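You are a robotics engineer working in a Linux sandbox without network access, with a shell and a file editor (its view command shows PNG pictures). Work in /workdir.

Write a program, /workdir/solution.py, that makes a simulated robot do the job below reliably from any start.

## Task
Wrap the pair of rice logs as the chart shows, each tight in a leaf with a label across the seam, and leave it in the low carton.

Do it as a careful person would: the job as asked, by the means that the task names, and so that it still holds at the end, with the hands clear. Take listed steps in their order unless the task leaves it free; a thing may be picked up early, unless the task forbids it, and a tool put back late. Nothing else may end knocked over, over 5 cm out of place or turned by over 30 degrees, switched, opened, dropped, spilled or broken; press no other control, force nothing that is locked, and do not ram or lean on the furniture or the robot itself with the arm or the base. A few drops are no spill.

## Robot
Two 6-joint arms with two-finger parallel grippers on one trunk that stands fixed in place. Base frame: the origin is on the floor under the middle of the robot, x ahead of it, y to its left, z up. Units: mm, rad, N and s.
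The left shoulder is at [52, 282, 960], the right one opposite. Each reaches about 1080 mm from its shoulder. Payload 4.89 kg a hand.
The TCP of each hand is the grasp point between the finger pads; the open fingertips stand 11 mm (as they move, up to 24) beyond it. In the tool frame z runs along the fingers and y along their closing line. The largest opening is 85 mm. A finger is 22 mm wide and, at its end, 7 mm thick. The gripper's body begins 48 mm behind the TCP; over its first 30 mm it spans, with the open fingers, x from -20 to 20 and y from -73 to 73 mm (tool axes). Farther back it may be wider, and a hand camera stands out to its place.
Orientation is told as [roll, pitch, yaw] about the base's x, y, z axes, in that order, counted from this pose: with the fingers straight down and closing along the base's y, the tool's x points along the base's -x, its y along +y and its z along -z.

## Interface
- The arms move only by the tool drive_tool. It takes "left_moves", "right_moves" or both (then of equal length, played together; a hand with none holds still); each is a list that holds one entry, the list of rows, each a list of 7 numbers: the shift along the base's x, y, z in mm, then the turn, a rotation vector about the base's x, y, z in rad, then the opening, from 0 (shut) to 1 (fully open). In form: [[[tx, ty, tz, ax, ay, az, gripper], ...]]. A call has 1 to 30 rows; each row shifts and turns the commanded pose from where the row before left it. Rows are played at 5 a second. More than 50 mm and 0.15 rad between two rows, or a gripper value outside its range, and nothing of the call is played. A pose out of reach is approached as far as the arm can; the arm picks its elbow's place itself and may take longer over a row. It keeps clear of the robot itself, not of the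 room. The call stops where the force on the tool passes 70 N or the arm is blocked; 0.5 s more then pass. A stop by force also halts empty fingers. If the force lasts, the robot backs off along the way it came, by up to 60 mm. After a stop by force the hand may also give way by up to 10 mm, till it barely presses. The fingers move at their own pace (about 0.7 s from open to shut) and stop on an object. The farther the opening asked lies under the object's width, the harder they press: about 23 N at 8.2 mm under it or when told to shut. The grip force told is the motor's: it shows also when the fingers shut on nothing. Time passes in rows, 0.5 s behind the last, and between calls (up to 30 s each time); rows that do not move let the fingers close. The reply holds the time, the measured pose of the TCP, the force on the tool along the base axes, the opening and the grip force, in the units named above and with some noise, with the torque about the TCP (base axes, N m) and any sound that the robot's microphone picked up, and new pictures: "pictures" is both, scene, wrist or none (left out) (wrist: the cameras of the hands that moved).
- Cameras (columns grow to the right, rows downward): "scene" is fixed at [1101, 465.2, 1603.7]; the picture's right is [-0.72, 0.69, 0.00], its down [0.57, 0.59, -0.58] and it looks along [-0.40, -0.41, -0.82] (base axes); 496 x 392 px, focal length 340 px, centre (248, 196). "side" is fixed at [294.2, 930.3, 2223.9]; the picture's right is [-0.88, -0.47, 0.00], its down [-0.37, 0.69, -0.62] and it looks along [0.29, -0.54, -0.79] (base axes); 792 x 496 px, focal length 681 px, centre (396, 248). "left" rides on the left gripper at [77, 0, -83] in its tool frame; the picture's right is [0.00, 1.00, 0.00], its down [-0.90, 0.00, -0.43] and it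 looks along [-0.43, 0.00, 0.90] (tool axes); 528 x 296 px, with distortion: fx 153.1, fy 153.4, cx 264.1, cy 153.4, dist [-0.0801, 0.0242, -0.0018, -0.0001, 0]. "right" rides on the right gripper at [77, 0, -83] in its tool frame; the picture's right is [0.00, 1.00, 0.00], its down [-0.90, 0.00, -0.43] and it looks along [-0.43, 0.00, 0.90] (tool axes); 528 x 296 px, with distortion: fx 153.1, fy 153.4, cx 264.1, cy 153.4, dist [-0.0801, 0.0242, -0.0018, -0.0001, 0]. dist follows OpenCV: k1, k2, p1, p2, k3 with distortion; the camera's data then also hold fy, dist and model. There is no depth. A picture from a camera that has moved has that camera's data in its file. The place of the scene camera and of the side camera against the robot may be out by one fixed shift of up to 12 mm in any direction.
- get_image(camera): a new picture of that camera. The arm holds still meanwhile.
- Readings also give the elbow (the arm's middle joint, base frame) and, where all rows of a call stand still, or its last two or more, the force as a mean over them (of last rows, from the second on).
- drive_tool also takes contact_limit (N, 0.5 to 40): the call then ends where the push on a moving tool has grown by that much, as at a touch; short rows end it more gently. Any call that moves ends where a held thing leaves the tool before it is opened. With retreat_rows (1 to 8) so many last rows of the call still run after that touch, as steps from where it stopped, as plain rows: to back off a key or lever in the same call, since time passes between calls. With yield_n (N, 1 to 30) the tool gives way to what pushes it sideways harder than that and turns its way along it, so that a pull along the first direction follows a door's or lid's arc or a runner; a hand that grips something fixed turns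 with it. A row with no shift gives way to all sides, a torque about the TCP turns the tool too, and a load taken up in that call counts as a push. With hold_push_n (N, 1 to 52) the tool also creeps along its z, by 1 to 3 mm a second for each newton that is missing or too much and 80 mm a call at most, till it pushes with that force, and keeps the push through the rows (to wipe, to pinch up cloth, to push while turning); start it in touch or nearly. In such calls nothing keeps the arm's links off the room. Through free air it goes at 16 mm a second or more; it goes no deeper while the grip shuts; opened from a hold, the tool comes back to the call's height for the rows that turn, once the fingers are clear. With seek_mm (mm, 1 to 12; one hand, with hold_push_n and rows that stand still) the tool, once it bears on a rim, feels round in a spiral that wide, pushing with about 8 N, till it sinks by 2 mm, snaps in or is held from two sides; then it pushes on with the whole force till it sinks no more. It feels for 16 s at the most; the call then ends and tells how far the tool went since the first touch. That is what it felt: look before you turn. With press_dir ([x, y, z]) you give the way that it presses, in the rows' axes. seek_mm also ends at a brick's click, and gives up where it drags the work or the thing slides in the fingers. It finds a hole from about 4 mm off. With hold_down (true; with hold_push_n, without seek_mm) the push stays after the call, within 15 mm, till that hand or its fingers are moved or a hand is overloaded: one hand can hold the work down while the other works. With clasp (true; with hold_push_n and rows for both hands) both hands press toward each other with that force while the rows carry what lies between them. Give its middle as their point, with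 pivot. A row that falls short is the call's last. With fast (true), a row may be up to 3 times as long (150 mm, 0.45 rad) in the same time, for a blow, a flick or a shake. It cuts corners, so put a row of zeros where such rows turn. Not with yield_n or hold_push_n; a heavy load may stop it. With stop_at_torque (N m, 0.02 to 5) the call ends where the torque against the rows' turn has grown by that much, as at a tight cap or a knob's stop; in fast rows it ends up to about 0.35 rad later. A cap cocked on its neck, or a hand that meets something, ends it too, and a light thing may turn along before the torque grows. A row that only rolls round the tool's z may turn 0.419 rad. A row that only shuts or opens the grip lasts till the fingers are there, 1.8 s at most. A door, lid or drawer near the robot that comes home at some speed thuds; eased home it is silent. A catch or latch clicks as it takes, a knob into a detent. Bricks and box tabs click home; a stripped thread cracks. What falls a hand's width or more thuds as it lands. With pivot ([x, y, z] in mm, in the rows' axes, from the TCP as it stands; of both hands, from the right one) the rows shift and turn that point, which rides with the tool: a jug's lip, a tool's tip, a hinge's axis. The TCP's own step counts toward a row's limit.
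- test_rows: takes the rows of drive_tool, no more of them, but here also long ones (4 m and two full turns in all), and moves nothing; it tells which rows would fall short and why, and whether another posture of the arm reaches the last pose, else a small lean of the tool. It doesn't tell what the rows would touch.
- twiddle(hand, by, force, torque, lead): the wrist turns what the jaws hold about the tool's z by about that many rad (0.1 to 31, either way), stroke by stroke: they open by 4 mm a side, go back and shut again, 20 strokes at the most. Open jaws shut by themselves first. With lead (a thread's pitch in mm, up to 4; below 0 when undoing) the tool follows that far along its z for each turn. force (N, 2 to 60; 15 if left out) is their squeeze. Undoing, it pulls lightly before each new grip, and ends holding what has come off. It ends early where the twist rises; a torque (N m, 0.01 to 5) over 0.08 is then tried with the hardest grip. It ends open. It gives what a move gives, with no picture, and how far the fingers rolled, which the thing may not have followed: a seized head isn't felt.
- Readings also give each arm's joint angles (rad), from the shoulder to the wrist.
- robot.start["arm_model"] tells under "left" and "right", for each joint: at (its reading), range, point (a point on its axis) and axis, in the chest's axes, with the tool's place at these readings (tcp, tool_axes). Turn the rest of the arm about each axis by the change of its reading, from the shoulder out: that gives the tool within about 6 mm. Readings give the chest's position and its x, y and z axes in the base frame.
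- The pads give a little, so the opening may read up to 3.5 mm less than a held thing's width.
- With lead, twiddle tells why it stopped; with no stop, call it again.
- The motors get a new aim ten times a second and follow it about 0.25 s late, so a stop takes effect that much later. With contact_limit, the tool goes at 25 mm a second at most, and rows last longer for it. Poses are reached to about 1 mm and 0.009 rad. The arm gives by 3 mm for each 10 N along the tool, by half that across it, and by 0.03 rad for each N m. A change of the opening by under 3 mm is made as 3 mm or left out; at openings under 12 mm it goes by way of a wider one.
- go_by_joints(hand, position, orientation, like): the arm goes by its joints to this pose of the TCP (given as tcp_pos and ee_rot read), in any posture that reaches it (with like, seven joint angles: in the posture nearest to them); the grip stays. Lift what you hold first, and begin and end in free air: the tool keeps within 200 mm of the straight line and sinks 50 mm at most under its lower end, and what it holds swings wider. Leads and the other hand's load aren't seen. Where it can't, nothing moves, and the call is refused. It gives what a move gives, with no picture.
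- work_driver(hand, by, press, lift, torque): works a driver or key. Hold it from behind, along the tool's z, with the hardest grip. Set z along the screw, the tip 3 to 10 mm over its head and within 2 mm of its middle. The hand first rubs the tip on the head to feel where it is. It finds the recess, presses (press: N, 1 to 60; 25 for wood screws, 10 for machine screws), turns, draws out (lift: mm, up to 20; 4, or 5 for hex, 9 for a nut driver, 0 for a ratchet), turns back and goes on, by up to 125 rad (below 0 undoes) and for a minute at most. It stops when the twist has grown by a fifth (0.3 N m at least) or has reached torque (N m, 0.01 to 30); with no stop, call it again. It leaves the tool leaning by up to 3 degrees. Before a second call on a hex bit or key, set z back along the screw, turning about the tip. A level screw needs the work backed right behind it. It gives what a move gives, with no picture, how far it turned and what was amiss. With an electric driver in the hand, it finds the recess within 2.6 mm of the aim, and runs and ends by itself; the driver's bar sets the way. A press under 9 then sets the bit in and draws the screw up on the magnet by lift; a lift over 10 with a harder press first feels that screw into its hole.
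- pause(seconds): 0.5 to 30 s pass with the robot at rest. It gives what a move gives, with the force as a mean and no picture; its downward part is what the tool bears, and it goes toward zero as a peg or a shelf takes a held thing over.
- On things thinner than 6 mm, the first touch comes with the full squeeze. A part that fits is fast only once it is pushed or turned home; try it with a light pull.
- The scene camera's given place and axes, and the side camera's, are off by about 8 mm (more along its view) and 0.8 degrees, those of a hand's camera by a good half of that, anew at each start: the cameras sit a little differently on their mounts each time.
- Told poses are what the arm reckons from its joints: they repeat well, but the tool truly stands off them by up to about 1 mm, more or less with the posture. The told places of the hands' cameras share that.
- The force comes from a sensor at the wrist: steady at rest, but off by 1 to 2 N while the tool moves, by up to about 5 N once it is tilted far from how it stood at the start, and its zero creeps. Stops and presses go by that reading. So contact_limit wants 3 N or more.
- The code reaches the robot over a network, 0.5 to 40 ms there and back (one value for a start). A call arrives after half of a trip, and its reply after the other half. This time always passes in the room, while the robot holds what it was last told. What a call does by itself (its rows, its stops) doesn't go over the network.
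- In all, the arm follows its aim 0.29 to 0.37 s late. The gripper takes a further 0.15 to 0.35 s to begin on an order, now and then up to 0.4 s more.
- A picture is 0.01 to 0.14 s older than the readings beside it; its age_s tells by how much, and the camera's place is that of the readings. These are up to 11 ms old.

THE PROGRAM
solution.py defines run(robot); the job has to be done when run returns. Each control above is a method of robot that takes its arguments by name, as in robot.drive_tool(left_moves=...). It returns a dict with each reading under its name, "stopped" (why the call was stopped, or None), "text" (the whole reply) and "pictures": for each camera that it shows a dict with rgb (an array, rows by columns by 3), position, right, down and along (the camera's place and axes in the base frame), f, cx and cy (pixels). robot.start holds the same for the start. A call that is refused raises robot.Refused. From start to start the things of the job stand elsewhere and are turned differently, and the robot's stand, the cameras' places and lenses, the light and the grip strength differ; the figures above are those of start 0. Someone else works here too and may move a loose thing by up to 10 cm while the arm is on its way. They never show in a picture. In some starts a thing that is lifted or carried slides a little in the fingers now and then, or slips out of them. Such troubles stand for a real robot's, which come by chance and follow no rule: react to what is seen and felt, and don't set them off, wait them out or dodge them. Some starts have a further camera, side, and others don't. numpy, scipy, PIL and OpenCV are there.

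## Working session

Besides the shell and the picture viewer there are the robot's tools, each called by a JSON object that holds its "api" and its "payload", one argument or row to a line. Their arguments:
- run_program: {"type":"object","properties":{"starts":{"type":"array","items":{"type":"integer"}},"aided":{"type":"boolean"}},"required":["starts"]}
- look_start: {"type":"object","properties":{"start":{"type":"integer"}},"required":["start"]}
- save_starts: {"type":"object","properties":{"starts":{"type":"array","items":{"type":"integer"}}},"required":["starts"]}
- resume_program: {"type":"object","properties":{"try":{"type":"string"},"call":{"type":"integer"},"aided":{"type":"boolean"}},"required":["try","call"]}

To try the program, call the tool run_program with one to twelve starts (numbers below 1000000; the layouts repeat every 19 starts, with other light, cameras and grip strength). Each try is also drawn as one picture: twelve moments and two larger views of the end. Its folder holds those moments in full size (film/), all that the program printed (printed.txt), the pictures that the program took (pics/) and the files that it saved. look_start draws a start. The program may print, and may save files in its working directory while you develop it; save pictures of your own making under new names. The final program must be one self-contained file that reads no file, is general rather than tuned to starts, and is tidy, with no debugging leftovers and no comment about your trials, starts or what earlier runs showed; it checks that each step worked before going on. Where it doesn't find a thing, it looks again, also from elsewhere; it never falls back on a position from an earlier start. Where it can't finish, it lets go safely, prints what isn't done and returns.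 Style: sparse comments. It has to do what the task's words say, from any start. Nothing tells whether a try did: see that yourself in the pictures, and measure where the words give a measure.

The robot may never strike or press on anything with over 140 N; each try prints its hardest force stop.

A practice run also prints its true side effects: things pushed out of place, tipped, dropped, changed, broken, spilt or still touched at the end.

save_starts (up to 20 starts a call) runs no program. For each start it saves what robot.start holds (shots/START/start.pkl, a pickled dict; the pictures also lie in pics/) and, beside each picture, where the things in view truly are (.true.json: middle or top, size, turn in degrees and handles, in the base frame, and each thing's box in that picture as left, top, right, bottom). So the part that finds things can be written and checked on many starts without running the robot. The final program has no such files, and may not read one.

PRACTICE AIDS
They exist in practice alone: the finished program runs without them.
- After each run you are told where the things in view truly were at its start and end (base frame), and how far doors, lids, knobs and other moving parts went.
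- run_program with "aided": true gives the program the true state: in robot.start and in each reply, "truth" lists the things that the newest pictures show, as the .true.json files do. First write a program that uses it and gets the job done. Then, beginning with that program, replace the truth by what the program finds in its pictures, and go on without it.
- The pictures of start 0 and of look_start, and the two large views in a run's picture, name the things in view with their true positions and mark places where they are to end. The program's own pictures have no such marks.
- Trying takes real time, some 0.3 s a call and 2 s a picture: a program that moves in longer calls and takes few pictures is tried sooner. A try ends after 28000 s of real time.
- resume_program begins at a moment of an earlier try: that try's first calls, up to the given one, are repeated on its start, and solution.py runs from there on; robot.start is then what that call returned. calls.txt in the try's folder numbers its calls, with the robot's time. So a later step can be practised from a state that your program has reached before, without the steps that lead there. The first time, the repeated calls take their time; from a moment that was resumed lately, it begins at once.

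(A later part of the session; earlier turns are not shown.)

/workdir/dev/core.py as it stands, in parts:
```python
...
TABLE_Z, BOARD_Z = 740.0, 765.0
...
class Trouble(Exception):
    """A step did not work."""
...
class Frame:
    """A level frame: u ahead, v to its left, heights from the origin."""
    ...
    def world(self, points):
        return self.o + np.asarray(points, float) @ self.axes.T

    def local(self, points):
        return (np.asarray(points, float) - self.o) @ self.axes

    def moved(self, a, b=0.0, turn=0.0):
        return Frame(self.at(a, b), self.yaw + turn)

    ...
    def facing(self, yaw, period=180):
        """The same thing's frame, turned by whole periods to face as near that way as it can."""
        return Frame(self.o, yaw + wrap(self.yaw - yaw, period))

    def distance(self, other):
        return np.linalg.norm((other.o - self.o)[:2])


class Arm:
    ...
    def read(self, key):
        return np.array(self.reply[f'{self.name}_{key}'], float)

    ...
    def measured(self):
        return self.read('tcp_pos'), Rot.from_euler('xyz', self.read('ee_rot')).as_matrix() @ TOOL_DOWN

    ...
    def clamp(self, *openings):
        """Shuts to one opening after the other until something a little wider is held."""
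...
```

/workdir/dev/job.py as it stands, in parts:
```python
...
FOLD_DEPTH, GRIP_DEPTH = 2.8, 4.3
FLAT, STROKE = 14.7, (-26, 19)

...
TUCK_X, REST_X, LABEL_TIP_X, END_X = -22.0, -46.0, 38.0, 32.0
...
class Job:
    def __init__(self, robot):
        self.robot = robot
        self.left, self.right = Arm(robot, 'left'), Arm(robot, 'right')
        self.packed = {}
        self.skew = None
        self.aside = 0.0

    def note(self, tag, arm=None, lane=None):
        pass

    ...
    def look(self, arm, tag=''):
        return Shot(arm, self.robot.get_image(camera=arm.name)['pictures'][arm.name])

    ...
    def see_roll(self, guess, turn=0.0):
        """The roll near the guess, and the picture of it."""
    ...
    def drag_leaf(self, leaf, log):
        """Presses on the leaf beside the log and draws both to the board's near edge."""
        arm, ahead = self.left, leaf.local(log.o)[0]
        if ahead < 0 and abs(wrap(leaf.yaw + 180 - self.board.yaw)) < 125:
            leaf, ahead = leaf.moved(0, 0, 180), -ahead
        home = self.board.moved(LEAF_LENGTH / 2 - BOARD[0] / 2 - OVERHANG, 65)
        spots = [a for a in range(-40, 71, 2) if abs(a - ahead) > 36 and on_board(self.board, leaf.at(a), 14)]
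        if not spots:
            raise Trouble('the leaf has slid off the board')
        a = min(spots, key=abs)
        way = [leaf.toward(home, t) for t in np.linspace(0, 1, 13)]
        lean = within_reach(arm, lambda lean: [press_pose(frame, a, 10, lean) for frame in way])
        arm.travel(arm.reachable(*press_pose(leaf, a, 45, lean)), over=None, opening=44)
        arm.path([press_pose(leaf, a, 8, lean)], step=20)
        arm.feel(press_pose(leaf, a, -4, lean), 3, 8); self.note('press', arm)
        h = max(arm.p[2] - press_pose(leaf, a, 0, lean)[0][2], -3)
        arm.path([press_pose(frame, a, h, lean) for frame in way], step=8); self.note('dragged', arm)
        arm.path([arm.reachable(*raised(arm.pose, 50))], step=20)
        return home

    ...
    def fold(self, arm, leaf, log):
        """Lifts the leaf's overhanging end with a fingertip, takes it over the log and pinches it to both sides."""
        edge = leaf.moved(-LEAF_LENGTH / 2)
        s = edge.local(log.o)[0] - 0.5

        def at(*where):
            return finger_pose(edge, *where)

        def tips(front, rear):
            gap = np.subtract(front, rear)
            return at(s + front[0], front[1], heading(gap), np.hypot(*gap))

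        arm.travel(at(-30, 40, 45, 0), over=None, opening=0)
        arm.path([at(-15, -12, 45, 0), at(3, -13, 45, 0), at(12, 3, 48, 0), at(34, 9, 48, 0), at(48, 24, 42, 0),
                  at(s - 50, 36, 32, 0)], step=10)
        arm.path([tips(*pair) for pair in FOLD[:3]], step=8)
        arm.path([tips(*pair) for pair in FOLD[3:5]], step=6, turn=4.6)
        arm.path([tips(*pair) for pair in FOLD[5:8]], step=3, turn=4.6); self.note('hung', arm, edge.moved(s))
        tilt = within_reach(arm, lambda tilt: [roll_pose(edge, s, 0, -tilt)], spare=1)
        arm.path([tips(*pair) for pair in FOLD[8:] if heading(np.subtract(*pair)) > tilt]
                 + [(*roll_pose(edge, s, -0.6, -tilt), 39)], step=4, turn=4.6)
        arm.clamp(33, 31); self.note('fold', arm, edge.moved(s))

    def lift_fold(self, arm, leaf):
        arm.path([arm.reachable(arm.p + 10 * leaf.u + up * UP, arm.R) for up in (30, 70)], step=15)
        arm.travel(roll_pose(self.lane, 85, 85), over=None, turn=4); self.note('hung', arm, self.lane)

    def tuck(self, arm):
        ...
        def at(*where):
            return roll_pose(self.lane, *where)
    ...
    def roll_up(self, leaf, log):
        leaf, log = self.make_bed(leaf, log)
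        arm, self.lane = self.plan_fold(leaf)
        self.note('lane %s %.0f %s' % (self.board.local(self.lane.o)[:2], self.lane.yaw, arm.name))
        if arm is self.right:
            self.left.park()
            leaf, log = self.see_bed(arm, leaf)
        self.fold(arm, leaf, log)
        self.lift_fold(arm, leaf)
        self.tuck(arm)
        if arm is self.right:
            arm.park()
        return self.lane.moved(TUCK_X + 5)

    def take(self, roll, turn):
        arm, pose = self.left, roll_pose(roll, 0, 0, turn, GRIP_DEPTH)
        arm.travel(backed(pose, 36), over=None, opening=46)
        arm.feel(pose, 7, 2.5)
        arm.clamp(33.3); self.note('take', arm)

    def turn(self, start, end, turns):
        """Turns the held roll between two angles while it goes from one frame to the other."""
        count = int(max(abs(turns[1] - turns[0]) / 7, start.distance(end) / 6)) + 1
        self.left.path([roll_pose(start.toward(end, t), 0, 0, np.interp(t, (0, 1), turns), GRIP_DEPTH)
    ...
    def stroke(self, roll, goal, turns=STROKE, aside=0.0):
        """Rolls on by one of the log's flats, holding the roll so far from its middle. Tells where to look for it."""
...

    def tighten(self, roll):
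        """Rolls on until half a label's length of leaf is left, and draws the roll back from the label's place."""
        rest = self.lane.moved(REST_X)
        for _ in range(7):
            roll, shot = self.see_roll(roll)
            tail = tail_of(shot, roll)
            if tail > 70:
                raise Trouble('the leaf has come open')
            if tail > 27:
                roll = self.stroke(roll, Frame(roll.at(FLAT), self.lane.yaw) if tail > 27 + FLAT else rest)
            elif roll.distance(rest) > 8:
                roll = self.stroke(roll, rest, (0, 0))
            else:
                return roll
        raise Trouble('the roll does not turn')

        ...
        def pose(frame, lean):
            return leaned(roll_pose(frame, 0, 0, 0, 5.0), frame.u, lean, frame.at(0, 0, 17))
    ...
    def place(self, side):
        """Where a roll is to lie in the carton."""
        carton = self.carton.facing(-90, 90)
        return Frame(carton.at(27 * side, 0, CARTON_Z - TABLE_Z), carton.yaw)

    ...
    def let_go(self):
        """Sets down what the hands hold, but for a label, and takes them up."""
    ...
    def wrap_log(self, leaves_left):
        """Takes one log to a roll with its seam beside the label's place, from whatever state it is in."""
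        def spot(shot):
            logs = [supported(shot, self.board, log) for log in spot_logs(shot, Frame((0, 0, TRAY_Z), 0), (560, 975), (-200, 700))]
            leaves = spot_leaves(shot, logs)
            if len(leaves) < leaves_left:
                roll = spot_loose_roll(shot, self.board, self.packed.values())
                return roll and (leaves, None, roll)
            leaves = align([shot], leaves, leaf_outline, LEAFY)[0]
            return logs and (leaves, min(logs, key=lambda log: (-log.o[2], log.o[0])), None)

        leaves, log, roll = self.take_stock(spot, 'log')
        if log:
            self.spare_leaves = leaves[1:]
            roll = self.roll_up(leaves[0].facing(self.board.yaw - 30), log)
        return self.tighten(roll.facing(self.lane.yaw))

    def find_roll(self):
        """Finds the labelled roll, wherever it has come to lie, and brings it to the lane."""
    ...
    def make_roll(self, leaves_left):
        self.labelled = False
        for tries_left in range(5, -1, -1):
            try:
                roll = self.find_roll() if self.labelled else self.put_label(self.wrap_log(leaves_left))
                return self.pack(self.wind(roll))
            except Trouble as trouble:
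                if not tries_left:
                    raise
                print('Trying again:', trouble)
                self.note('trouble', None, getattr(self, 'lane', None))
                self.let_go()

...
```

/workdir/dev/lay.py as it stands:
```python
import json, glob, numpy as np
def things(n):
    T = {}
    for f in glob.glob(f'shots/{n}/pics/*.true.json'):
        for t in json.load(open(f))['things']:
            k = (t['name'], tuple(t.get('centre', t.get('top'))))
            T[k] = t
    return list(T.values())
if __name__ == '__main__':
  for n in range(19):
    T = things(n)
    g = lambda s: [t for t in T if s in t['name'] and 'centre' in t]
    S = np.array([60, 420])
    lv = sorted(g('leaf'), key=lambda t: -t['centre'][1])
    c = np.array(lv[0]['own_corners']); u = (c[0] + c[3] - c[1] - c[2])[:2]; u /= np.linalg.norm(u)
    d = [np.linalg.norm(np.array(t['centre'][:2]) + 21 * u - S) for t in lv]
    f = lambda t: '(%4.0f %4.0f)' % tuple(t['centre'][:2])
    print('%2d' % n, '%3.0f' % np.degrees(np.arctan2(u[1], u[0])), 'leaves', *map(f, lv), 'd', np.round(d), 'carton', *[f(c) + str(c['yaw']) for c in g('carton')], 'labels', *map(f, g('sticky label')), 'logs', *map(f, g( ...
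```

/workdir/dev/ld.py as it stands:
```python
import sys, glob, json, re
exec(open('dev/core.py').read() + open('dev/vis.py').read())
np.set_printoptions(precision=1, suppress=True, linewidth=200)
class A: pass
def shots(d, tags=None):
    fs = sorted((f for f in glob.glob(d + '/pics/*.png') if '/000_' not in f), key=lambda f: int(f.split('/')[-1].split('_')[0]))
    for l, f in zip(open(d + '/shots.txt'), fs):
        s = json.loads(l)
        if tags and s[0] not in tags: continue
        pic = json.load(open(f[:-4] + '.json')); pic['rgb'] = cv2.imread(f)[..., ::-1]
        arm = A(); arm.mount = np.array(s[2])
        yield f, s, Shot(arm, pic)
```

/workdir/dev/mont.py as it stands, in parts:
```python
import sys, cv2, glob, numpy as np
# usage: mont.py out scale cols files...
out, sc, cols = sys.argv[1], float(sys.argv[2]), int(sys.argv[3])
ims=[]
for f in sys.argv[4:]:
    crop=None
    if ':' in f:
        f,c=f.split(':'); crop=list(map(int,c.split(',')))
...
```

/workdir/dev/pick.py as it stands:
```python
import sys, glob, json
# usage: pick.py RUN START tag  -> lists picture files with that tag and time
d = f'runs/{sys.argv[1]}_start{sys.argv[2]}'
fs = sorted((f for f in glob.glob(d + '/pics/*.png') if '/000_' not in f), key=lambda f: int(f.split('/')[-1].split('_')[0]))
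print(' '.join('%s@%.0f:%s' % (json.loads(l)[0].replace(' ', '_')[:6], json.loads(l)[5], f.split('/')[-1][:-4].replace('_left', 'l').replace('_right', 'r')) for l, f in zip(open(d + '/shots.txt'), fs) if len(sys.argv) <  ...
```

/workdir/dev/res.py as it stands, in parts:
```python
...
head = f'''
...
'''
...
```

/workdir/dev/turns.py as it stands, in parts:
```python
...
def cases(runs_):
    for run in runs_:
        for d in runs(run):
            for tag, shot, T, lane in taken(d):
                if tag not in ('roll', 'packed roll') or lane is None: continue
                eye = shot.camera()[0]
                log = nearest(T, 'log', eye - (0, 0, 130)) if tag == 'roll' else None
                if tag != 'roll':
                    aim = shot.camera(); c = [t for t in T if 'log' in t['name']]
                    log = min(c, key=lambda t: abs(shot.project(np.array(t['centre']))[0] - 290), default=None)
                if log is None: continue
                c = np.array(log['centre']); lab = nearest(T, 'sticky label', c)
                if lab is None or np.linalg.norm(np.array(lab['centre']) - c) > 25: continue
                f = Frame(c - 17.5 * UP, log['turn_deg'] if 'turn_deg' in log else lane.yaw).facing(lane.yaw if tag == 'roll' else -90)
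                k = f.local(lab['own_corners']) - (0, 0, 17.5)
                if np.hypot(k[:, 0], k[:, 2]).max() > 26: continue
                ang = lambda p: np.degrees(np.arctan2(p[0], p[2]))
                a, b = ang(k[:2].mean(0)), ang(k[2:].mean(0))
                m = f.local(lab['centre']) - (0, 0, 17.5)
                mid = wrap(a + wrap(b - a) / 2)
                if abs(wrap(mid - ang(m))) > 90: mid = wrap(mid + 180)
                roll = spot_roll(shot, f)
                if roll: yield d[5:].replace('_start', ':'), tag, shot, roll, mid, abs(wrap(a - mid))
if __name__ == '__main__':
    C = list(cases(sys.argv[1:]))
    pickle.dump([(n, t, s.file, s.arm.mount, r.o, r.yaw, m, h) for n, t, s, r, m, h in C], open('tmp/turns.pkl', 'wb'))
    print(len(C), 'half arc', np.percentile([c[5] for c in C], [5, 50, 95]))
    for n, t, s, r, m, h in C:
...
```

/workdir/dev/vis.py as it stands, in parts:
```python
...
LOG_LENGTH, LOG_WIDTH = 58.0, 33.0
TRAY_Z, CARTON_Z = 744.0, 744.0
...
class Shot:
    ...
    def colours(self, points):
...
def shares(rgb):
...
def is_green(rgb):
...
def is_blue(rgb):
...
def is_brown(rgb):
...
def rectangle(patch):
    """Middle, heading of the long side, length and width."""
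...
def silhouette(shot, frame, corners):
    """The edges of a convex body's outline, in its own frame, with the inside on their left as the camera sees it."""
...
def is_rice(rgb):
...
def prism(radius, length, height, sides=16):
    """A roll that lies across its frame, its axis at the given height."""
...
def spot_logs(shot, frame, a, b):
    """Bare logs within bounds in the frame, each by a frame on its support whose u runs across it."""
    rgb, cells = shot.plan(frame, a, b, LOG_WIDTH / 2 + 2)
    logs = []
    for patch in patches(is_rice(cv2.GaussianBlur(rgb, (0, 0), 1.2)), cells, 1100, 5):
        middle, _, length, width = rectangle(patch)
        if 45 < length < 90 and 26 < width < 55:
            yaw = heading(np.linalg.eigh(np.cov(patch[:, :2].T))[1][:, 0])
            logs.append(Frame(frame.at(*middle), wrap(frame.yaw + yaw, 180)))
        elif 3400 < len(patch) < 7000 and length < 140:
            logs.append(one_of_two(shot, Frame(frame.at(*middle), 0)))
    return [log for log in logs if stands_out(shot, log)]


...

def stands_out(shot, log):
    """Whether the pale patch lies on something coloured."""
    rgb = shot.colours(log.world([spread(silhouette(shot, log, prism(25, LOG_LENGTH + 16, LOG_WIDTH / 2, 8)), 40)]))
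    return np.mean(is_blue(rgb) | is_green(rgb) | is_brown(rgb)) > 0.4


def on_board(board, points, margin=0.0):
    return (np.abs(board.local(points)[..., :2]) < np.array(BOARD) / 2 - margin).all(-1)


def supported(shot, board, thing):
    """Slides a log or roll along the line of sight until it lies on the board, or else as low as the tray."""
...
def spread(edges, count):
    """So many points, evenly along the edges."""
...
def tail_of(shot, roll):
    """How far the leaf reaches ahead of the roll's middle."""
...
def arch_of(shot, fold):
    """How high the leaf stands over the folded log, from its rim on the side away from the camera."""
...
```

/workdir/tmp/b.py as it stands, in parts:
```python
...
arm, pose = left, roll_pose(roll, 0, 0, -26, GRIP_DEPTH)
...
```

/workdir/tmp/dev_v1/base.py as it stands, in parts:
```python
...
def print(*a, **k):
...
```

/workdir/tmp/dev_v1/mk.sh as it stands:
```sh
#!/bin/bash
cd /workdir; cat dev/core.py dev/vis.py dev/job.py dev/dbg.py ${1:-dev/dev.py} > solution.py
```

View /workdir/tmp/m.png

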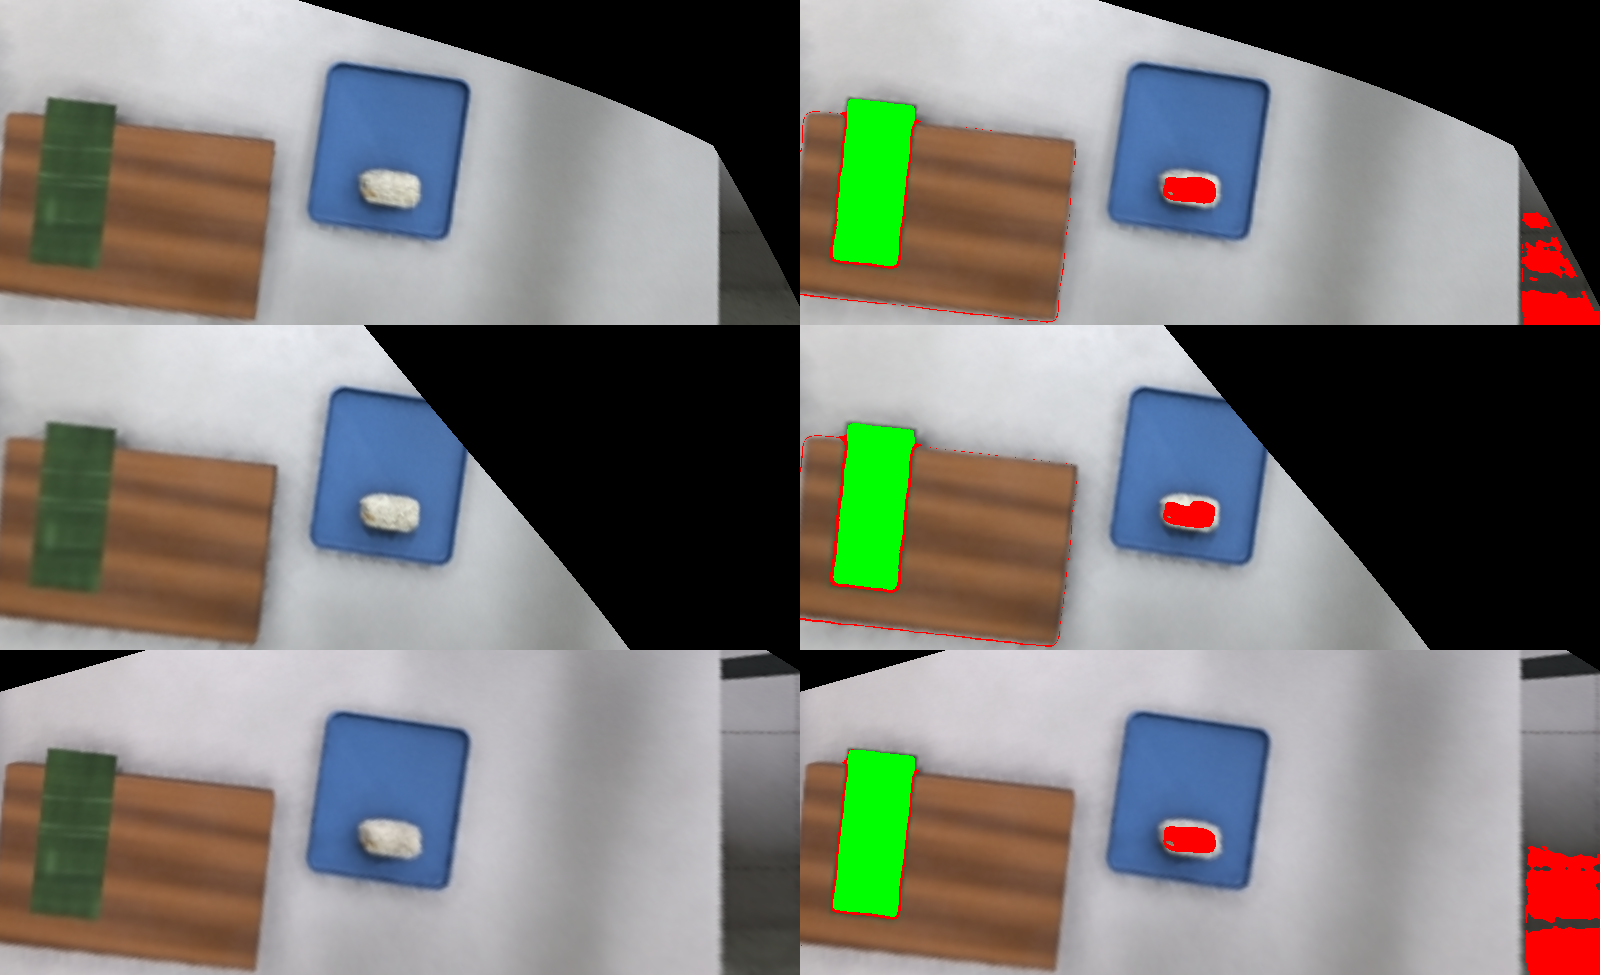

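```bash
cd /workdir; python3 - <<'E'
s=open('dev/vis.py').read()
s=s.replace("cells, 1100, 5):\n        middle, _, length, width = rectangle(patch)\n        if 45 < length < 90 and 26 < width < 55:","cells, 650, 5):\n        middle, _, length, width = rectangle(patch)\n        if 38 < length < 90 and 18 < width < 55:")
s=s.replace("elif 3400 < len(patch)","elif 2600 < len(patch)")
i=s.index('def stands_out'); j=s.index('def on_board')
s=s[:i]+'''def stands_out(shot, log):
    """Whether the log is bright and lies on something that is coloured, or at least not coloured like rice."""
    inside, around = shot.colours(log.world([spread(silhouette(shot, log, prism(radius, length, LOG_WIDTH / 2, 8)), 40)
                                             for radius, length in ((8, 34), (25, LOG_LENGTH + 16))]))
    coloured = np.mean(is_blue(around) | is_green(around) | is_brown(around))
    stands_out.v = coloured, np.mean(is_rice(around)), np.mean(is_rice(inside)), inside[:, 0].mean(), np.mean(shares(inside)[0] - shares(inside)[2]), np.mean(shares(around)[0] - shares(around)[2]), inside[:, 0].std()
    stands_out.all.append((log, stands_out.v))
    return coloured > 0.4


'''+s[j:]
open('dev/vis.py','w').write(s)
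E
cat > tmp/t.py <<'E'
exec(open('dev/ld.py').read())
good=[]; n=0
for d in sorted(glob.glob('runs/034_*')):
  for f, s, shot in shots(d, ['log', 'roll', 'leaf with its log']):
    if s[5] > 520: continue
    stands_out.all = []
    if s[0] == 'roll':
        spot_logs(shot, Frame(s[4][:3], s[4][3]), (-115, 100), (-60, 60))
    else: spot_logs(shot, Frame((0, 0, TRAY_Z if s[0] == 'log' else BOARD_Z), 0), (560, 975), (-200, 700))
    T = [np.array(t['centre']) for t in s[3] if 'log' in t['name']]
    n+=1
    for log, v in stands_out.all:
        true = s[0] != 'roll' and any(np.linalg.norm((t - log.o)[:2]) < 25 for t in T)
        if true: good.append(v)
        else: print(f[9:], s[0][:4], log.o[:2], np.round(v, 2).tolist())
print(n, len(good)); np.set_printoptions(precision=3); print(np.nanpercentile(good, [0, 5, 50, 100], axis=0))
E
python3 tmp/t.py 2>&1 | tail -40 | cut -c1-130
```

```text
start314/pics/330_right.png roll [876.7 261.1] [0.6, 0.0, 1.0, 0.7, 0.05, 0.11, 0.15]
start314/pics/332_right.png roll [876.7 264.6] [0.68, 0.0, 1.0, 0.85, 0.04, nan, 0.15]
start314/pics/334_right.png roll [889.4 265.2] [0.3, 0.02, 0.85, 0.61, 0.04, 0.07, 0.2]
start314/pics/341_left.png roll [880.5 267.8] [0.98, 0.02, 1.0, 0.87, 0.04, 0.16, 0.08]
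start314/pics/343_left.png roll [877.4 262.9] [1.0, 0.0, 0.95, 0.93, 0.05, 0.23, 0.04]
start314/pics/348_right.png roll [874.2 266.6] [0.65, 0.02, 1.0, 0.78, 0.04, 0.09, 0.15]
start314/pics/350_right.png roll [877.5 264.6] [0.62, 0.02, 1.0, 0.88, 0.04, nan, 0.14]
start314/pics/352_right.png roll [887.7 263.3] [0.38, 0.02, 0.95, 0.64, 0.04, 0.08, 0.16]
start314/pics/358_left.png roll [880.5 267.6] [0.98, 0.0, 1.0, 0.87, 0.04, 0.16, 0.09]
start315/pics/037_left.png log [561.5 222. ] [0.0, 0.3, 0.0, nan, nan, nan, nan]
start317/pics/038_left.png log [549.5 157.5] [0.0, 0.3, 0.08, nan, nan, nan, nan]
start317/pics/038_left.png log [887.2 351.7] [0.15, 0.0, 0.5, 0.66, 0.02, -0.03, 0.03]
start317/pics/038_left.png log [741.5 494. ] [0.0, 0.08, 0.42, 0.6, 0.02, 0.01, 0.01]
start317/pics/051_left.png leaf [900.1  13. ] [0.4, 0.2, 0.08, 0.57, 0.01, 0.1, 0.16]
start317/pics/192_left.png log [881.5 294.5] [0.28, 0.15, 0.22, 0.72, 0.01, -0.06, 0.06]
start317/pics/192_left.png log [777.9 476. ] [0.0, 0.25, 0.6, 0.59, 0.02, nan, 0.01]
start317/pics/192_left.png log [812.5 472.5] [0.0, 0.1, 0.48, 0.61, 0.02, 0.01, 0.01]
start317/pics/208_right.png leaf [906.5 -66.2] [0.4, 0.32, 0.35, 0.59, 0.02, 0.11, 0.05]
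start317/pics/208_right.png leaf [936.5 -26. ] [0.15, 0.15, 0.42, 0.6, 0.02, 0.04, 0.1]
start318/pics/037_left.png log [884.5 677.5] [0.0, 0.2, 0.62, 0.48, 0.02, nan, 0.13]
start318/pics/037_left.png log [588.1 133.1] [0.0, 0.05, 0.45, 0.59, 0.02, nan, 0.07]
start320/pics/041_left.png log [971.6 687.1] [0.0, 0.15, 0.7, nan, nan, nan, nan]
start320/pics/050_left.png log [ 547.5 -149. ] [0.0, 0.3, 0.3, nan, nan, nan, nan]
start320/pics/053_left.png log [943.9 613.1] [0.0, 0.18, 0.22, 0.64, 0.01, 0.01, 0.29]
start320/pics/066_left.png leaf [896.3 263.5] [0.65, 0.0, 0.88, 0.64, 0.03, -0.17, 0.1]
start320/pics/204_left.png log [ 547.5 -149. ] [0.0, 0.3, 0.22, nan, nan, nan, nan]
start321/pics/037_left.png log [599.5  63. ] [0.0, 0.05, 0.52, 0.76, 0.03, nan, 0.07]
start321/pics/053_left.png leaf [900.6 354.5] [0.65, 0.0, 0.98, 0.63, 0.05, -0.15, 0.2]
start321/pics/053_left.png leaf [945.2 154.2] [0.1, 0.12, 0.45, 0.63, 0.02, 0.04, 0.01]
start321/pics/136_left.png roll [808.3 209.2] [0.38, 0.02, 0.38, 0.56, 0.06, 0.1, 0.08]
start321/pics/202_left.png log [955.5 536.5] [0.0, 0.18, 0.6, 0.67, 0.02, 0.01, 0.01]
start321/pics/287_left.png roll [813.8 209.4] [0.38, 0.08, 0.32, 0.57, 0.06, 0.1, 0.08]
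start322/pics/035_left.png log [872.5 643. ] [0.0, 0.28, 0.0, 0.99, 0.0, 0.01, 0.16]
start322/pics/051_left.png leaf [863.7 323.4] [0.72, 0.0, 0.92, 0.7, 0.04, -0.17, 0.18]
start322/pics/188_left.png log [872.5 643. ] [0.0, 0.25, 0.0, 0.99, 0.0, 0.01, 0.16]
256 98
[[ 0.675  0.     0.8    0.599  0.031 -0.258  0.044]
 [ 0.7    0.     0.85   0.685  0.034 -0.254  0.052]
 [ 1.     0.     1.     0.914  0.04  -0.222  0.086]
 [ 1.     0.025  1.     1.06   0.067  0.164  0.238]]
```

```bash
cd /workdir; python3 - <<'E'
s=open('dev/vis.py').read()
i=s.index('def stands_out'); j=s.index('def on_board')
s=s[:i]+'''def stands_out(shot, log):
    """Whether the log has the colour of rice throughout, and what lies round it has another."""
    inside, around = shot.colours(log.world([spread(silhouette(shot, log, prism(radius, length, LOG_WIDTH / 2, 8)), 40)
                                             for radius, length in ((8, 34), (25, LOG_LENGTH + 16))]))
    coloured = is_blue(around) | is_green(around) | is_brown(around)
    return is_rice(inside).mean() > 0.72 and (coloured.mean() > 0.4 or is_rice(around).mean() < 0.08)


'''+s[j:]
open('dev/vis.py','w').write(s)

s=open('dev/job.py').read()
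def rep(a, b):
    global s
    assert s.count(a) == 1, (s.count(a), a)
    s = s.replace(a, b)
rep("""        self.aside = 0.0
""", """        self.aside, self.slack = 0.0, 3.5
""")
rep("""        arm.clamp(33, 31); self.note('fold', arm, edge.moved(s))
""", """        arm.clamp(33, 31); self.note('fold', arm, edge.moved(s))
        arch = arch_of(self.look(arm, 'arch'), edge.moved(s)); self.note('arch %.1f' % arch)
        if arch > self.slack:
            self.slack += 0.5
            raise Trouble('the fold is slack')
""")
rep("""        return self.lane.moved(TUCK_X + 5)
""", """        # The log lies where it was set down rather than in the middle of its still wide loop.
        laid = self.lane.moved(TUCK_X + 6)
        roll, shot = self.see_roll(laid)
        off = roll.local(laid.o)[0]
        return roll.moved(0.8 * off if abs(off) < 7 else 0), shot
""")
rep("""        arm.clamp(33.3); self.note('take', arm)

    def turn""", """        arm.clamp(33.3); self.note('take', arm)
        if arm.measured()[0][2] > pose[0][2] + 3:
            raise Trouble('a finger stands on the roll')

    def turn""")
rep('''    def tighten(self, roll):
        """Rolls on until half a label's length of leaf is left, and draws the roll back from the label's place."""
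        rest = self.lane.moved(REST_X)
        for _ in range(7):
            roll, shot = self.see_roll(roll)
            tail = tail_of(shot, roll)
            if tail > 70:
                raise Trouble('the leaf has come open')
            if tail > 27:
                roll = self.stroke(roll, Frame(roll.at(FLAT), self.lane.yaw) if tail > 27 + FLAT else rest)
            elif roll.distance(rest) > 8:
                roll = self.stroke(roll, rest, (0, 0))
            else:
                return roll
''', '''    def tighten(self, roll, shot):
        """Rolls on until a short tail of leaf is left, and draws the roll back from the label's place."""
        rest = self.lane.moved(REST_X)
        for _ in range(8):
            tail = tail_of(shot, roll)
            if tail > 70:
                raise Trouble('the leaf has come open')
            if tail > SHORT_TAIL:
                goal = Frame(roll.at(FLAT), self.lane.yaw) if tail > SHORT_TAIL + FLAT else rest
                roll = self.stroke(roll, goal, (STROKE[0], STROKE[1] + 5))
            elif roll.distance(rest) > 8:
                roll = self.stroke(roll, rest, (0, 0))
            else:
                return roll
            roll, shot = self.see_roll(roll)
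''')
rep("FLAT, STROKE = 14.7, (-26, 19)", "FLAT, STROKE, SHORT_TAIL = 14.7, (-26, 19), 25")
rep('''        if log:
            self.spare_leaves = leaves[1:]
            roll = self.roll_up(leaves[0].facing(self.board.yaw - 30), log)
        return self.tighten(roll.facing(self.lane.yaw))
''', '''        if roll:
            return self.tighten(*self.see_roll(roll.facing(self.lane.yaw)))
        self.spare_leaves = leaves[1:]
        return self.tighten(*self.roll_up(leaves[0].facing(self.board.yaw - 30), log))
''')
rep("range(-40, 71, 2) if abs(a - ahead) > 36", "range(-40, 77, 2) if abs(a - ahead) > 33")
rep("range(5, -1, -1)", "range(8, -1, -1)")
open('dev/job.py','w').write(s)
E
cat > tmp/t.py <<'E'
exec(open('dev/ld.py').read())
n=0; miss=[]
for d in sorted(glob.glob('runs/034_*') + glob.glob('runs/040_*')):
  for f, s, shot in shots(d, ['log', 'roll']):
    if s[5] > 480 or '314' in d and s[5] > 380: continue
    if s[0] == 'roll':
        if spot_logs(shot, Frame(s[4][:3], s[4][3]), (-115, 100), (-60, 60)): print('roll', f)
    else:
        L = spot_logs(shot, Frame((0, 0, TRAY_Z), 0), (560, 975), (-200, 700))
        want = 2 if s[5] < 150 else 1
        if len(L) != want: print(f[9:], s[5], len(L), [l.o[:2] for l in L])
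E
python3 tmp/t.py 2>&1 | tail -30 | cut -c1-130; cat dev/dry2.py | head -60
```

```text
roll runs/040_start323/pics/227_left.png
start324/pics/035_left.png 43.9 3 [array([769.2, 198.6]), array([838.4, 188.2]), array([ 597.5, -174. ])]
start324/pics/189_left.png 277.2 2 [array([839.5, 189. ]), array([ 595. , -174.5])]
start324/pics/198_left.png 286.0 3 [array([906.8, 546.6]), array([839., 189.]), array([ 596.5, -174. ])]
start324/pics/206_left.png 295.1 2 [array([ 595.9, -171.6]), array([839.1, 189.1])]
start324/pics/215_left.png 304.1 2 [array([839.2, 189.1]), array([ 596., -175.])]
start329/pics/038_left.png 50.7 1 [array([758.4, 320. ])]
start335/pics/054_left.png 68.7 1 [array([740.4, 285. ])]
# kinematic dry run with the finders replaced by the truth
import sys, pickle, numpy as np
sys.path.insert(0, 'dev')
from lay import things
ns = {}
for f in ('core', 'vis', 'job', 'kin'): exec(open(f'dev/{f}.py').read(), ns)
globals().update({k: v for k, v in ns.items() if not k.startswith('__')})
np.set_printoptions(precision=1, suppress=True, linewidth=200)
class Fake:
    class Refused(Exception): pass
    def __init__(s, n):
        s.start = pickle.load(open(f'shots/{n}/start.pkl', 'rb'))
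        s.k = {a: Kin(s.start, a) for a in ('left', 'right')}
        s.q = {a: s.k[a].q0.copy() for a in s.k}
        s.p = {a: np.array(s.start[a + '_tcp_pos'], float) for a in s.k}
        s.R = {a: Rot.from_euler('xyz', s.start[a + '_ee_rot']).as_matrix() @ TOOL_DOWN for a in s.k}
        s.w = {a: 85 for a in s.k}; s.t = 0; s.n = 0; s.arm = {a: Arm(s, a) for a in s.k}; s.worst = (99,); s.close = (999,)
    def reply(s):
        r = dict(s.start); r['stopped'] = None; r['t'] = s.t
        for a in s.k: r[a + '_tcp_pos'] = s.p[a]; r[a + '_ee_rot'] = Rot.from_matrix(s.R[a] @ TOOL_DOWN).as_euler('xyz')
        for a in s.k: r[a + '_gripper_width'] = s.w[a] + 1; r[a + '_gripper_force'] = 5
        return r
    def get_image(s, camera): return s.reply()
    def drive_tool(s, **kw):
        import inspect
        where = [f.function for f in inspect.stack(0)[3:6]]
        s.n += 1
        for a in s.k:
            for row in kw.get(a + '_moves', [[]])[0]:
                assert np.linalg.norm(row[:3]) <= 50 and np.linalg.norm(row[3:6]) <= 0.15 and 0 <= row[6] <= 1
                s.w[a] = row[6] * 85; s.p[a] = s.p[a] + row[:3]; s.R[a] = Rot.from_rotvec(row[3:6]).as_matrix() @ s.R[a]; s.t += 0.2
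                sp = s.arm[a].spare((s.p[a], s.R[a])); roll = s.arm[a].roll_of(s.p[a], s.R[a])
                s.worst = min(s.worst, (round(sp), a, where))
                if abs(roll) > 170: print('ROLL', a, where, roll)
                seg = lambda n: s.p[n] - np.linspace(0, 300, 11)[:, None] * s.R[n][:, 2]
                s.close = min(s.close, (round(np.linalg.norm(seg('left')[2:, None] - seg('right')[2:], axis=2).min()), a, where))
        s.t += 0.5
        return s.reply()
def go(n):
    T = things(n); get = lambda s: [t for t in T if s in t['name'] and 'centre' in t]
    uniq = lambda L: [t for i, t in enumerate(L) if all(np.linalg.norm(np.array(t['centre']) - u['centre']) > 5 for u in L[:i])]
    lv = [Frame(t['centre'], heading(np.array(t['own_corners'])[[0, 3]].sum(0) - np.array(t['own_corners'])[[1, 2]].sum(0))) for t in sorted(uniq(get('leaf')), key=lambda t: -t['centre'][1])]
    logs = [Frame((*t['centre'][:2], 744), t['yaw']) for t in uniq(get('log'))]
    k = np.array([t['own_corners'] for t in uniq(get('sticky label'))]); across = k[1].mean(0) - k[0].mean(0); across *= np.sign(across[0])
    holder = Frame((*k[:, :2].mean((0, 1))[:2], 740), heading(across) + 90)
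    c = get('carton')[0]
    fake = Fake(n); job = ns['Job'](fake)
    st = dict(strokes=0)
    def sl(shot, frame, a, b):
        if a == (-70, 70): return []
        return list(logs[len(job.packed):]) if frame.o[2] < 750 else [frame.moved(ns['LOG_ON_LEAF'])]
    def sh(*a): return holder, list(LABEL_PLACES[len(job.packed):])
    def sb(shot, guess): return guess
    sh.fit = (0, 0); sb.fit = 0
    out = []
    stroke = job.stroke
    def counted(*a, **k): st['strokes'] += 1; return stroke(*a, **k)
    job.stroke = counted
    job.look = lambda *a: None
    ns.update(spot_leaves=lambda s, *a: lv[len(job.packed):], align=lambda s, f, *a, **k: (f, 1), spot_logs=sl, spot_carton=lambda *a: Frame((*c['centre'][:2], 740), c['yaw']),
```

```bash
cd /workdir; python3 - <<'E'
s=open('dev/vis.py').read()
i=s.index('def stands_out'); j=s.index('def on_board')
s=s[:i]+'''def stands_out(shot, log):
    """Whether the log is pale on something coloured, or else clearly yellower than the bare table round it."""
    inside, around = shot.colours(log.world([spread(silhouette(shot, log, prism(radius, length, LOG_WIDTH / 2, 8)), 40)
                                             for radius, length in ((8, 34), (25, LOG_LENGTH + 16))]))
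    if np.mean(is_blue(around) | is_green(around) | is_brown(around)) > 0.5:
        return is_rice(inside).mean() > 0.5
    yellow = [np.median(shares(rgb)[1] - shares(rgb)[2]) for rgb in (inside, around)]
    stands_out.v.append((log.o[:2], yellow, is_rice(inside).mean(), is_rice(around).mean()))
    return is_rice(inside).mean() > 0.75 and is_rice(around).mean() < 0.15 and yellow[0] > yellow[1] + 0.02


stands_out.v = []
'''+s[j:]
open('dev/vis.py','w').write(s)
E
echo "print([(v[0].round(), np.round(v[1],3).tolist(), v[2], v[3]) for v in stands_out.v if v[2] > 0.7])" | sed 's/print(/[print(*x) for x in (/; s/$/]/' >> tmp/t.py; python3 tmp/t.py 2>&1 | tail -30 | cut -c1-130; python3 dev/mont.py tmp/m.png 1.4 2 runs/040_start329/pics/038_left.png runs/040_start335/pics/054_left.png
```

```text
roll runs/040_start323/pics/227_left.png
start329/pics/038_left.png 50.7 1 [array([758.4, 320. ])]
start335/pics/054_left.png 68.7 1 [array([740.4, 285. ])]
[922. 678.] [0.026000000536441803, nan] 0.725 0.225
[958. 560.] [0.03400000184774399, nan] 0.875 0.325
[ 598. -174.] [0.02500000037252903, nan] 0.75 0.0
[957. 560.] [0.032999999821186066, nan] 0.975 0.3
[ 595. -174.] [0.02800000086426735, nan] 0.9 0.0
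[957. 560.] [0.03200000151991844, nan] 1.0 0.3
[907. 547.] [0.023000000044703484, nan] 0.725 0.05
[ 596. -174.] [0.026000000536441803, nan] 0.9 0.0
[958. 558.] [0.03400000184774399, nan] 0.85 0.25
[ 596. -172.] [0.027000000700354576, nan] 0.9 0.0
[958. 560.] [0.032999999821186066, nan] 0.85 0.375
[910. 547.] [0.02500000037252903, nan] 0.95 0.275
[ 596. -175.] [0.023000000044703484, nan] 0.85 0.025
[ 546. -128.] [0.01600000075995922, nan] 0.9 0.425
[ 572. -112.] [0.017999999225139618, 0.013000000268220901] 0.775 0.2
[ 574. -102.] [0.017999999225139618, 0.012000000104308128] 0.725 0.3
```

View /workdir/tmp/m.png

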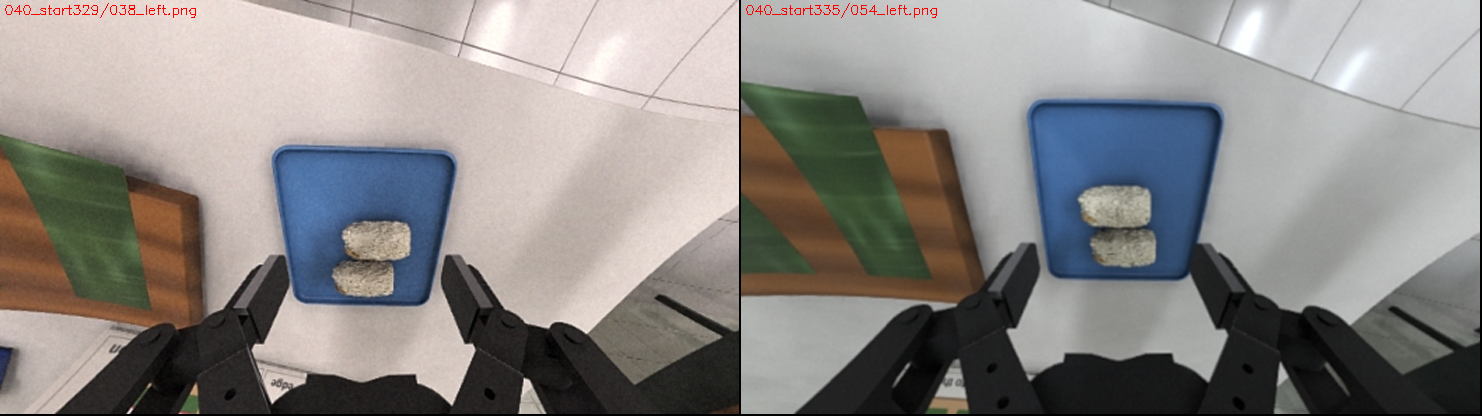

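```bash
cd /workdir; python3 - <<'E'
s=open('dev/vis.py').read()
s=s.replace("    stands_out.v.append((log.o[:2], yellow, is_rice(inside).mean(), is_rice(around).mean()))\n","").replace("\n\nstands_out.v = []\n","")
open('dev/vis.py','w').write(s)
E
grep -n -A12 'def stands_out' dev/vis.py | tail -5; sed -n 60,80p dev/dry2.py; cat > tmp/b.py <<'E'
job.slack = 3.5
job.let_go()
job.make_roll(1)
E
python3 dev/res.py 040 323 358 tmp/b.py
```

```text
244-def on_board(board, points, margin=0.0):
245-    return (np.abs(board.local(points)[..., :2]) < np.array(BOARD) / 2 - margin).all(-1)
246-
247-
248-def supported(shot, board, thing):
    ns.update(spot_leaves=lambda s, *a: lv[len(job.packed):], align=lambda s, f, *a, **k: (f, 1), spot_logs=sl, spot_carton=lambda *a: Frame((*c['centre'][:2], 740), c['yaw']),
              spot_blue=lambda s: holder, spot_holder=sh, spot_roll=lambda s, g, *a: g, spot_board=sb, supported=lambda s, b, t: t, spot_label=lambda s, g: g,
              tail_of=lambda *a: (41, 26, 17, 17, 17, 17)[st['strokes'] % 6], label_turn=lambda *a: 180 if st['strokes'] % 6 else 0,
              print=lambda *a, **k: out.append(a))
    job.note = lambda tag, *a: out.append((tag,)) if tag.split()[0] in ('spare',) else None
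    job.run()
    print(n, 't%.0f' % fake.t, fake.n, fake.worst, fake.close, '\n    ', *[' '.join(map(str, o)) + ';' for o in out])
for n in (map(int, sys.argv[1:]) if sys.argv[1:] else range(19)): go(n)
call ['190', '357.6', 's', 'get_image']
```

```bash
cd /workdir; sed -i 's/spot_label=lambda s, g: g,/spot_label=lambda s, g: g, arch_of=lambda *a: 1,/; s/(41, 26, 17, 17, 17, 17)/(41, 24, 17, 17, 17, 17)/' dev/dry2.py; python3 dev/dry2.py 0 5 2>&1 | cut -c1-200
```

```text
0 t396 232 (17, 'right', ['travel', 'carry', 'pack']) (154, 'right', ['grip', 'put_label', 'make_roll']) 
     spare [(10, 'left'), (-24, 'right')]; spare [(10, 'left'), (10, 'right')]; Both rolls are wrapped, labelled and in the carton.;
5 t410 237 (9, 'left', ['lay_log', 'make_bed', 'roll_up']) (154, 'right', ['grip', 'put_label', 'make_roll']) 
     spare [(10, 'left'), (-31, 'right')]; spare [(-9, 'left'), (10, 'right')]; Both rolls are wrapped, labelled and in the carton.;
```

{"api": "resume_program", "payload": {
  "try": "040_start323",
  "call": 190
}}

```text
start 323: the program crashed; ended at 457 s after 81 calls; force stops 0; side effects: none; picture: runs/044_start323/film.png
truly, at the start (base frame, mm): low carton top [732.0, -216.0, 744.0], turned -65.0 degrees; long banana leaf middle [794.0, 118.0, 765.0], its own corners [[879.0, 147.0, 765.0], [714.0, 159.0, 765.0], [709.0, 89.0, 765.0], [874.0, 77.0, 765.0]], 100% lying open; long banana leaf middle [785.0, -2.0, 765.0], its own corners [[870.0, 27.0, 765.0], [705.0, 40.0, 765.0], [700.0, -30.0, 765.0], [865.0, -43.0, 765.0]], 100% lying open; sticky rice log middle [785.0, 369.0, 760.0], turned 2.0 degrees; sticky rice log middle [855.0, 371.0, 760.0], turned 2.0 degrees; sticky label middle [892.0, -252.0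, 834.0], its own corners [[871.0, -263.0, 858.0], [896.0, -275.0, 858.0], [913.0, -242.0, 809.0], [888.0, -230.0, 809.0]], 73% lying open; sticky label middle [941.0, -276.0, 834.0], its own corners [[920.0, -287.0, 858.0], [945.0, -300.0, 858.0], [961.0, -266.0, 809.0], [936.0, -254.0, 809.0]], 70% lying open; low carton middle [732.0, -216.0, 760.0], turned -65.0 degrees; small blue tray middle [820.0, 370.0, 745.0], turned -88.0 degrees; wrapping board middle [817.0, 56.0, 752.0], turned -94.0 degrees
truly, at the end (base frame, mm): low carton top [732.0, -216.0, 744.0], turned -65.0 degrees; long banana leaf middle [745.0, -243.0, 763.0], its own corners [[775.0, -222.0, 781.0], [777.0, -235.0, 747.0], [716.0, -269.0, 747.0], [713.0, -254.0, 782.0]], 26% lying open; long banana leaf middle [807.0, 176.0, 760.0], its own corners [[824.0, 90.0, 765.0], [857.0, 246.0, 740.0], [789.0, 260.0, 740.0], [756.0, 104.0, 768.0]], 100% lying open; sticky rice log middle [746.0, -238.0, 761.0], turned -65.0 degrees; sticky rice log middle [821.0, 114.0, 782.0], turned -4.0 degrees; sticky label middle [741.0, -237.0, 771.0], its own corners [[746.0, -217.0, 754.0], [722.0, -231.0, 755.0], [738.0, -262.0, 767.0], [763.0, -250.0, 766.0]], 71% lying open; sticky label middle [941.0, -276.0, 834.0], its own corners [[920.0, -287.0, 858.0], [945.0, -300.0, 858.0], [961.0, -266.0, 809.0], [936.0, -254.0, 809.0]], 70% lying open; low carton middle [732.0, -216.0, 760.0], turned -65.0 degrees; wrapping board middle [817.0, 56.0, 752.0], turned -94.0 degrees; small blue tray middle [820.0, 370.0, 745.0], turned -88.0 degrees; wrapping chart middle [1074.0, 243.0, 873.0], turned -90.0 degrees
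Traceback (most recent call last):
  File "solution.py", line 1348, in run
    job.make_roll(1)
    ~~~~~~~~~~~~~^^^
  File "solution.py", line 1243, in make_roll
    roll = self.find_roll() if self.labelled else self.put_label(self.wrap_log(leaves_left))
                                                                 ~~~~~~~~~~~~~^^^^^^^^^^^^^
  File "solution.py", line 1216, in wrap_log
    leaves, log, roll = self.take_stock(spot, 'log')
                        ~~~~~~~~~~~~~~~^^^^^^^^^^^^^
  File "solution.py", line 823, in take_stock
    return self.find(self.left, name, spot, self.left.view(middle, 270), middle)
           ~~~~~~~~~^^^^^^^^^^^^^^^^^^^^^^^^^^^^^^^^^^^^^^^^^^^^^^^^^^^^^^^^^^^^
  File "solution.py", line 786, in find
    raise Trouble(f'the {name} is not in sight')
<run_path>.Trouble: the log is not in sight
```

```bash
cd /workdir; head -14 runs/044_start323/log.txt; python3 dev/pick.py 044 323 350 400; python3 dev/mont.py tmp/m.png 1 3 $(ls runs/044_start323/pics/*left.png | head -6)
```

```text
press t369 Fz1 w43.9 g1
dragged t373 Fz0 w43.9 g0
bed fit 0.12
bed fit 0.12
bed fit 0.12
Trying again: the leaf with its log is not in sight
trouble
Trying again: the log is not in sight
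trouble
Trying again: the log is not in sight
trouble
Trying again: the log is not in sight
trouble
Trying again: the log is not in sight
log@363:230l leaf_w@376:236l leaf_w@378:244l leaf_w@381:246l log@385:248l log@387:252l log@390:255l log@394:257l log@396:261l log@400:263l
```

View /workdir/tmp/m.png

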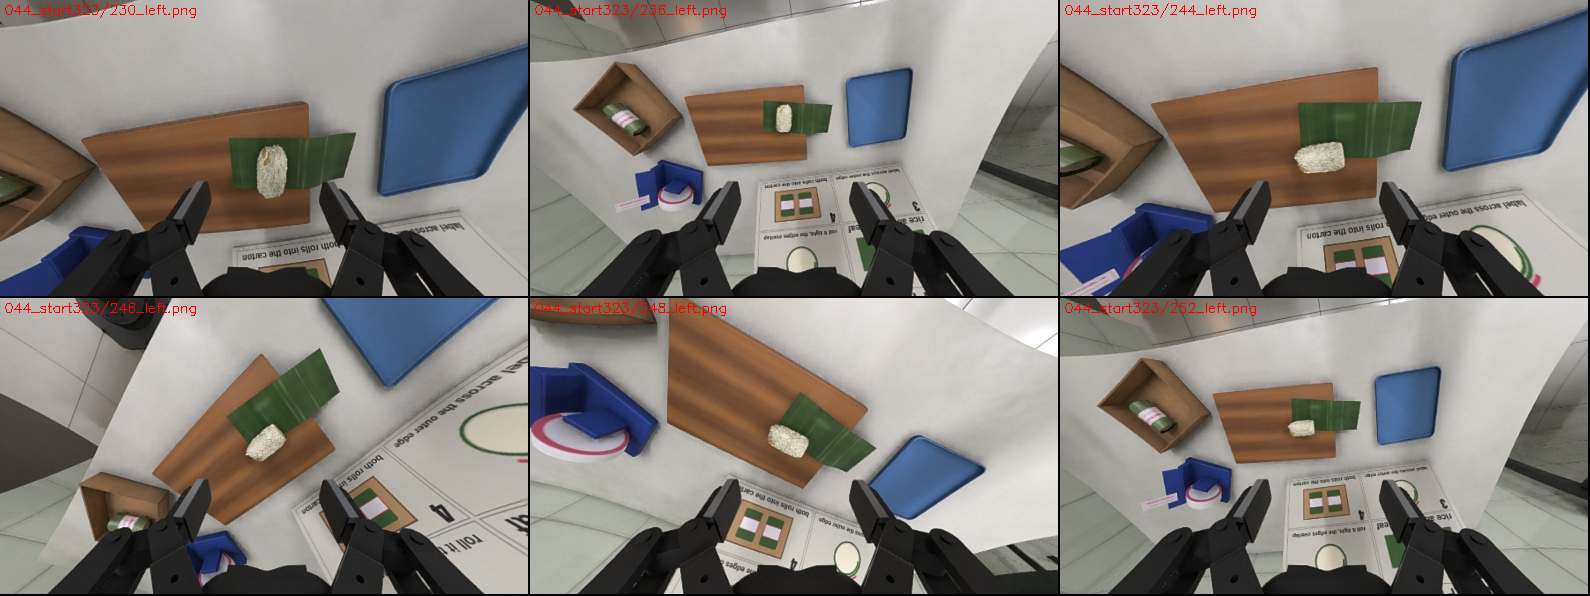

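```bash
cd /workdir; python3 - <<'E'
import json
for l in open('runs/044_start323/trace.txt'):
    t=json.loads(l)
    if 360<t[2]<376: print(t[1][:2], t[2], t[3], t[4], t[5], t[6], t[7], t[8], t[9] and t[9][:100])
E
grep -l '^press' runs/*/log.txt | head; grep -h -A3 '^press' runs/0[23]*/log.txt | head -20 | cut -c1-100
```

```text
['let_go', 'run'] 360.6 [781.8, 140.6, 876.0] [-0.2, -0.0, 0.0] [0.0, 0.0, 0.0] [0.2, -0.4, -0.1] 85.2 0.1 None
['let_go', 'run'] 361.7 [781.8, 140.6, 926.0] [-0.4, 0.3, -0.2] [0.0, 0.0, 0.0] [0.6, -0.4, 0.1] 85.2 0.0 None
['travel', 'find'] 363.0 [805.8, 167.8, 1035.0] [-0.4, 0.0, 0.2] [-0.2, 0.4, -0.2] [0.5, -0.1, -0.1] 85.2 0.1 None
['travel', 'drag_leaf'] 366.9 [808.3, 178.0, 832.1] [0.5, -0.3, -0.6] [-0.3, 0.1, 0.1] [0.3, -0.7, 0.3] 43.9 0.0 None
['drag_leaf', 'make_bed'] 368.1 [808.3, 178.0, 795.1] [-0.0, 0.0, 0.3] [0.1, -0.1, 0.2] [0.4, -0.4, -0.1] 43.9 0.1 None
['feel', 'drag_leaf'] 369.4 [808.3, 178.0, 783.1] [0.1, 0.0, 5.9] [0.1, -0.1, 0.2] [0.1, -0.1, 1.3] 43.9 0.8 stopped in row 3 (left hand): the force on the tool changed by as much as was asked; the commanded p
['drag_leaf', 'make_bed'] 372.7 [795.1, 123.5, 789.0] [-0.8, 0.4, 0.2] [0.2, -0.0, -0.1] [0.0, 0.0, 0.1] 43.9 0.0 None
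['drag_leaf', 'make_bed'] 374.0 [795.1, 123.5, 839.0] [-0.7, 0.6, -0.4] [0.2, -0.0, -0.3] [0.3, -0.5, 0.2] 43.9 0.0 None
['travel', 'find'] 375.8 [815.0, 122.0, 865.0] [-0.2, 0.5, 0.1] [0.1, -0.1, -0.3] [0.3, -0.4, 0.2] 85.2 0.0 None
runs/023_start210/log.txt
runs/023_start228/log.txt
runs/044_start323/log.txt
press t110 Fz1 w44.8 g0
dragged t116 Fz0 w44.8 g0
bed fit 0.16
bed fit 0.16
--
press t134 Fz2 w44.5 g0
dragged t137 Fz1 w44.5 g0
bed fit 0.77
bed [22.5  2.9] 0.2
press t144 Fz1 w44.5 g0
dragged t147 Fz0 w44.5 g0
bed fit 0.80
bed [22.6  3.1] -0.5
--
press t114 Fz0 w43.9 g0
dragged t118 Fz0 w44.4 g0
bed fit 0.57
bed [28.  19.3] -10.4
press t126 Fz1 w44.4 g0
dragged t129 Fz0 w44.4 g0
```

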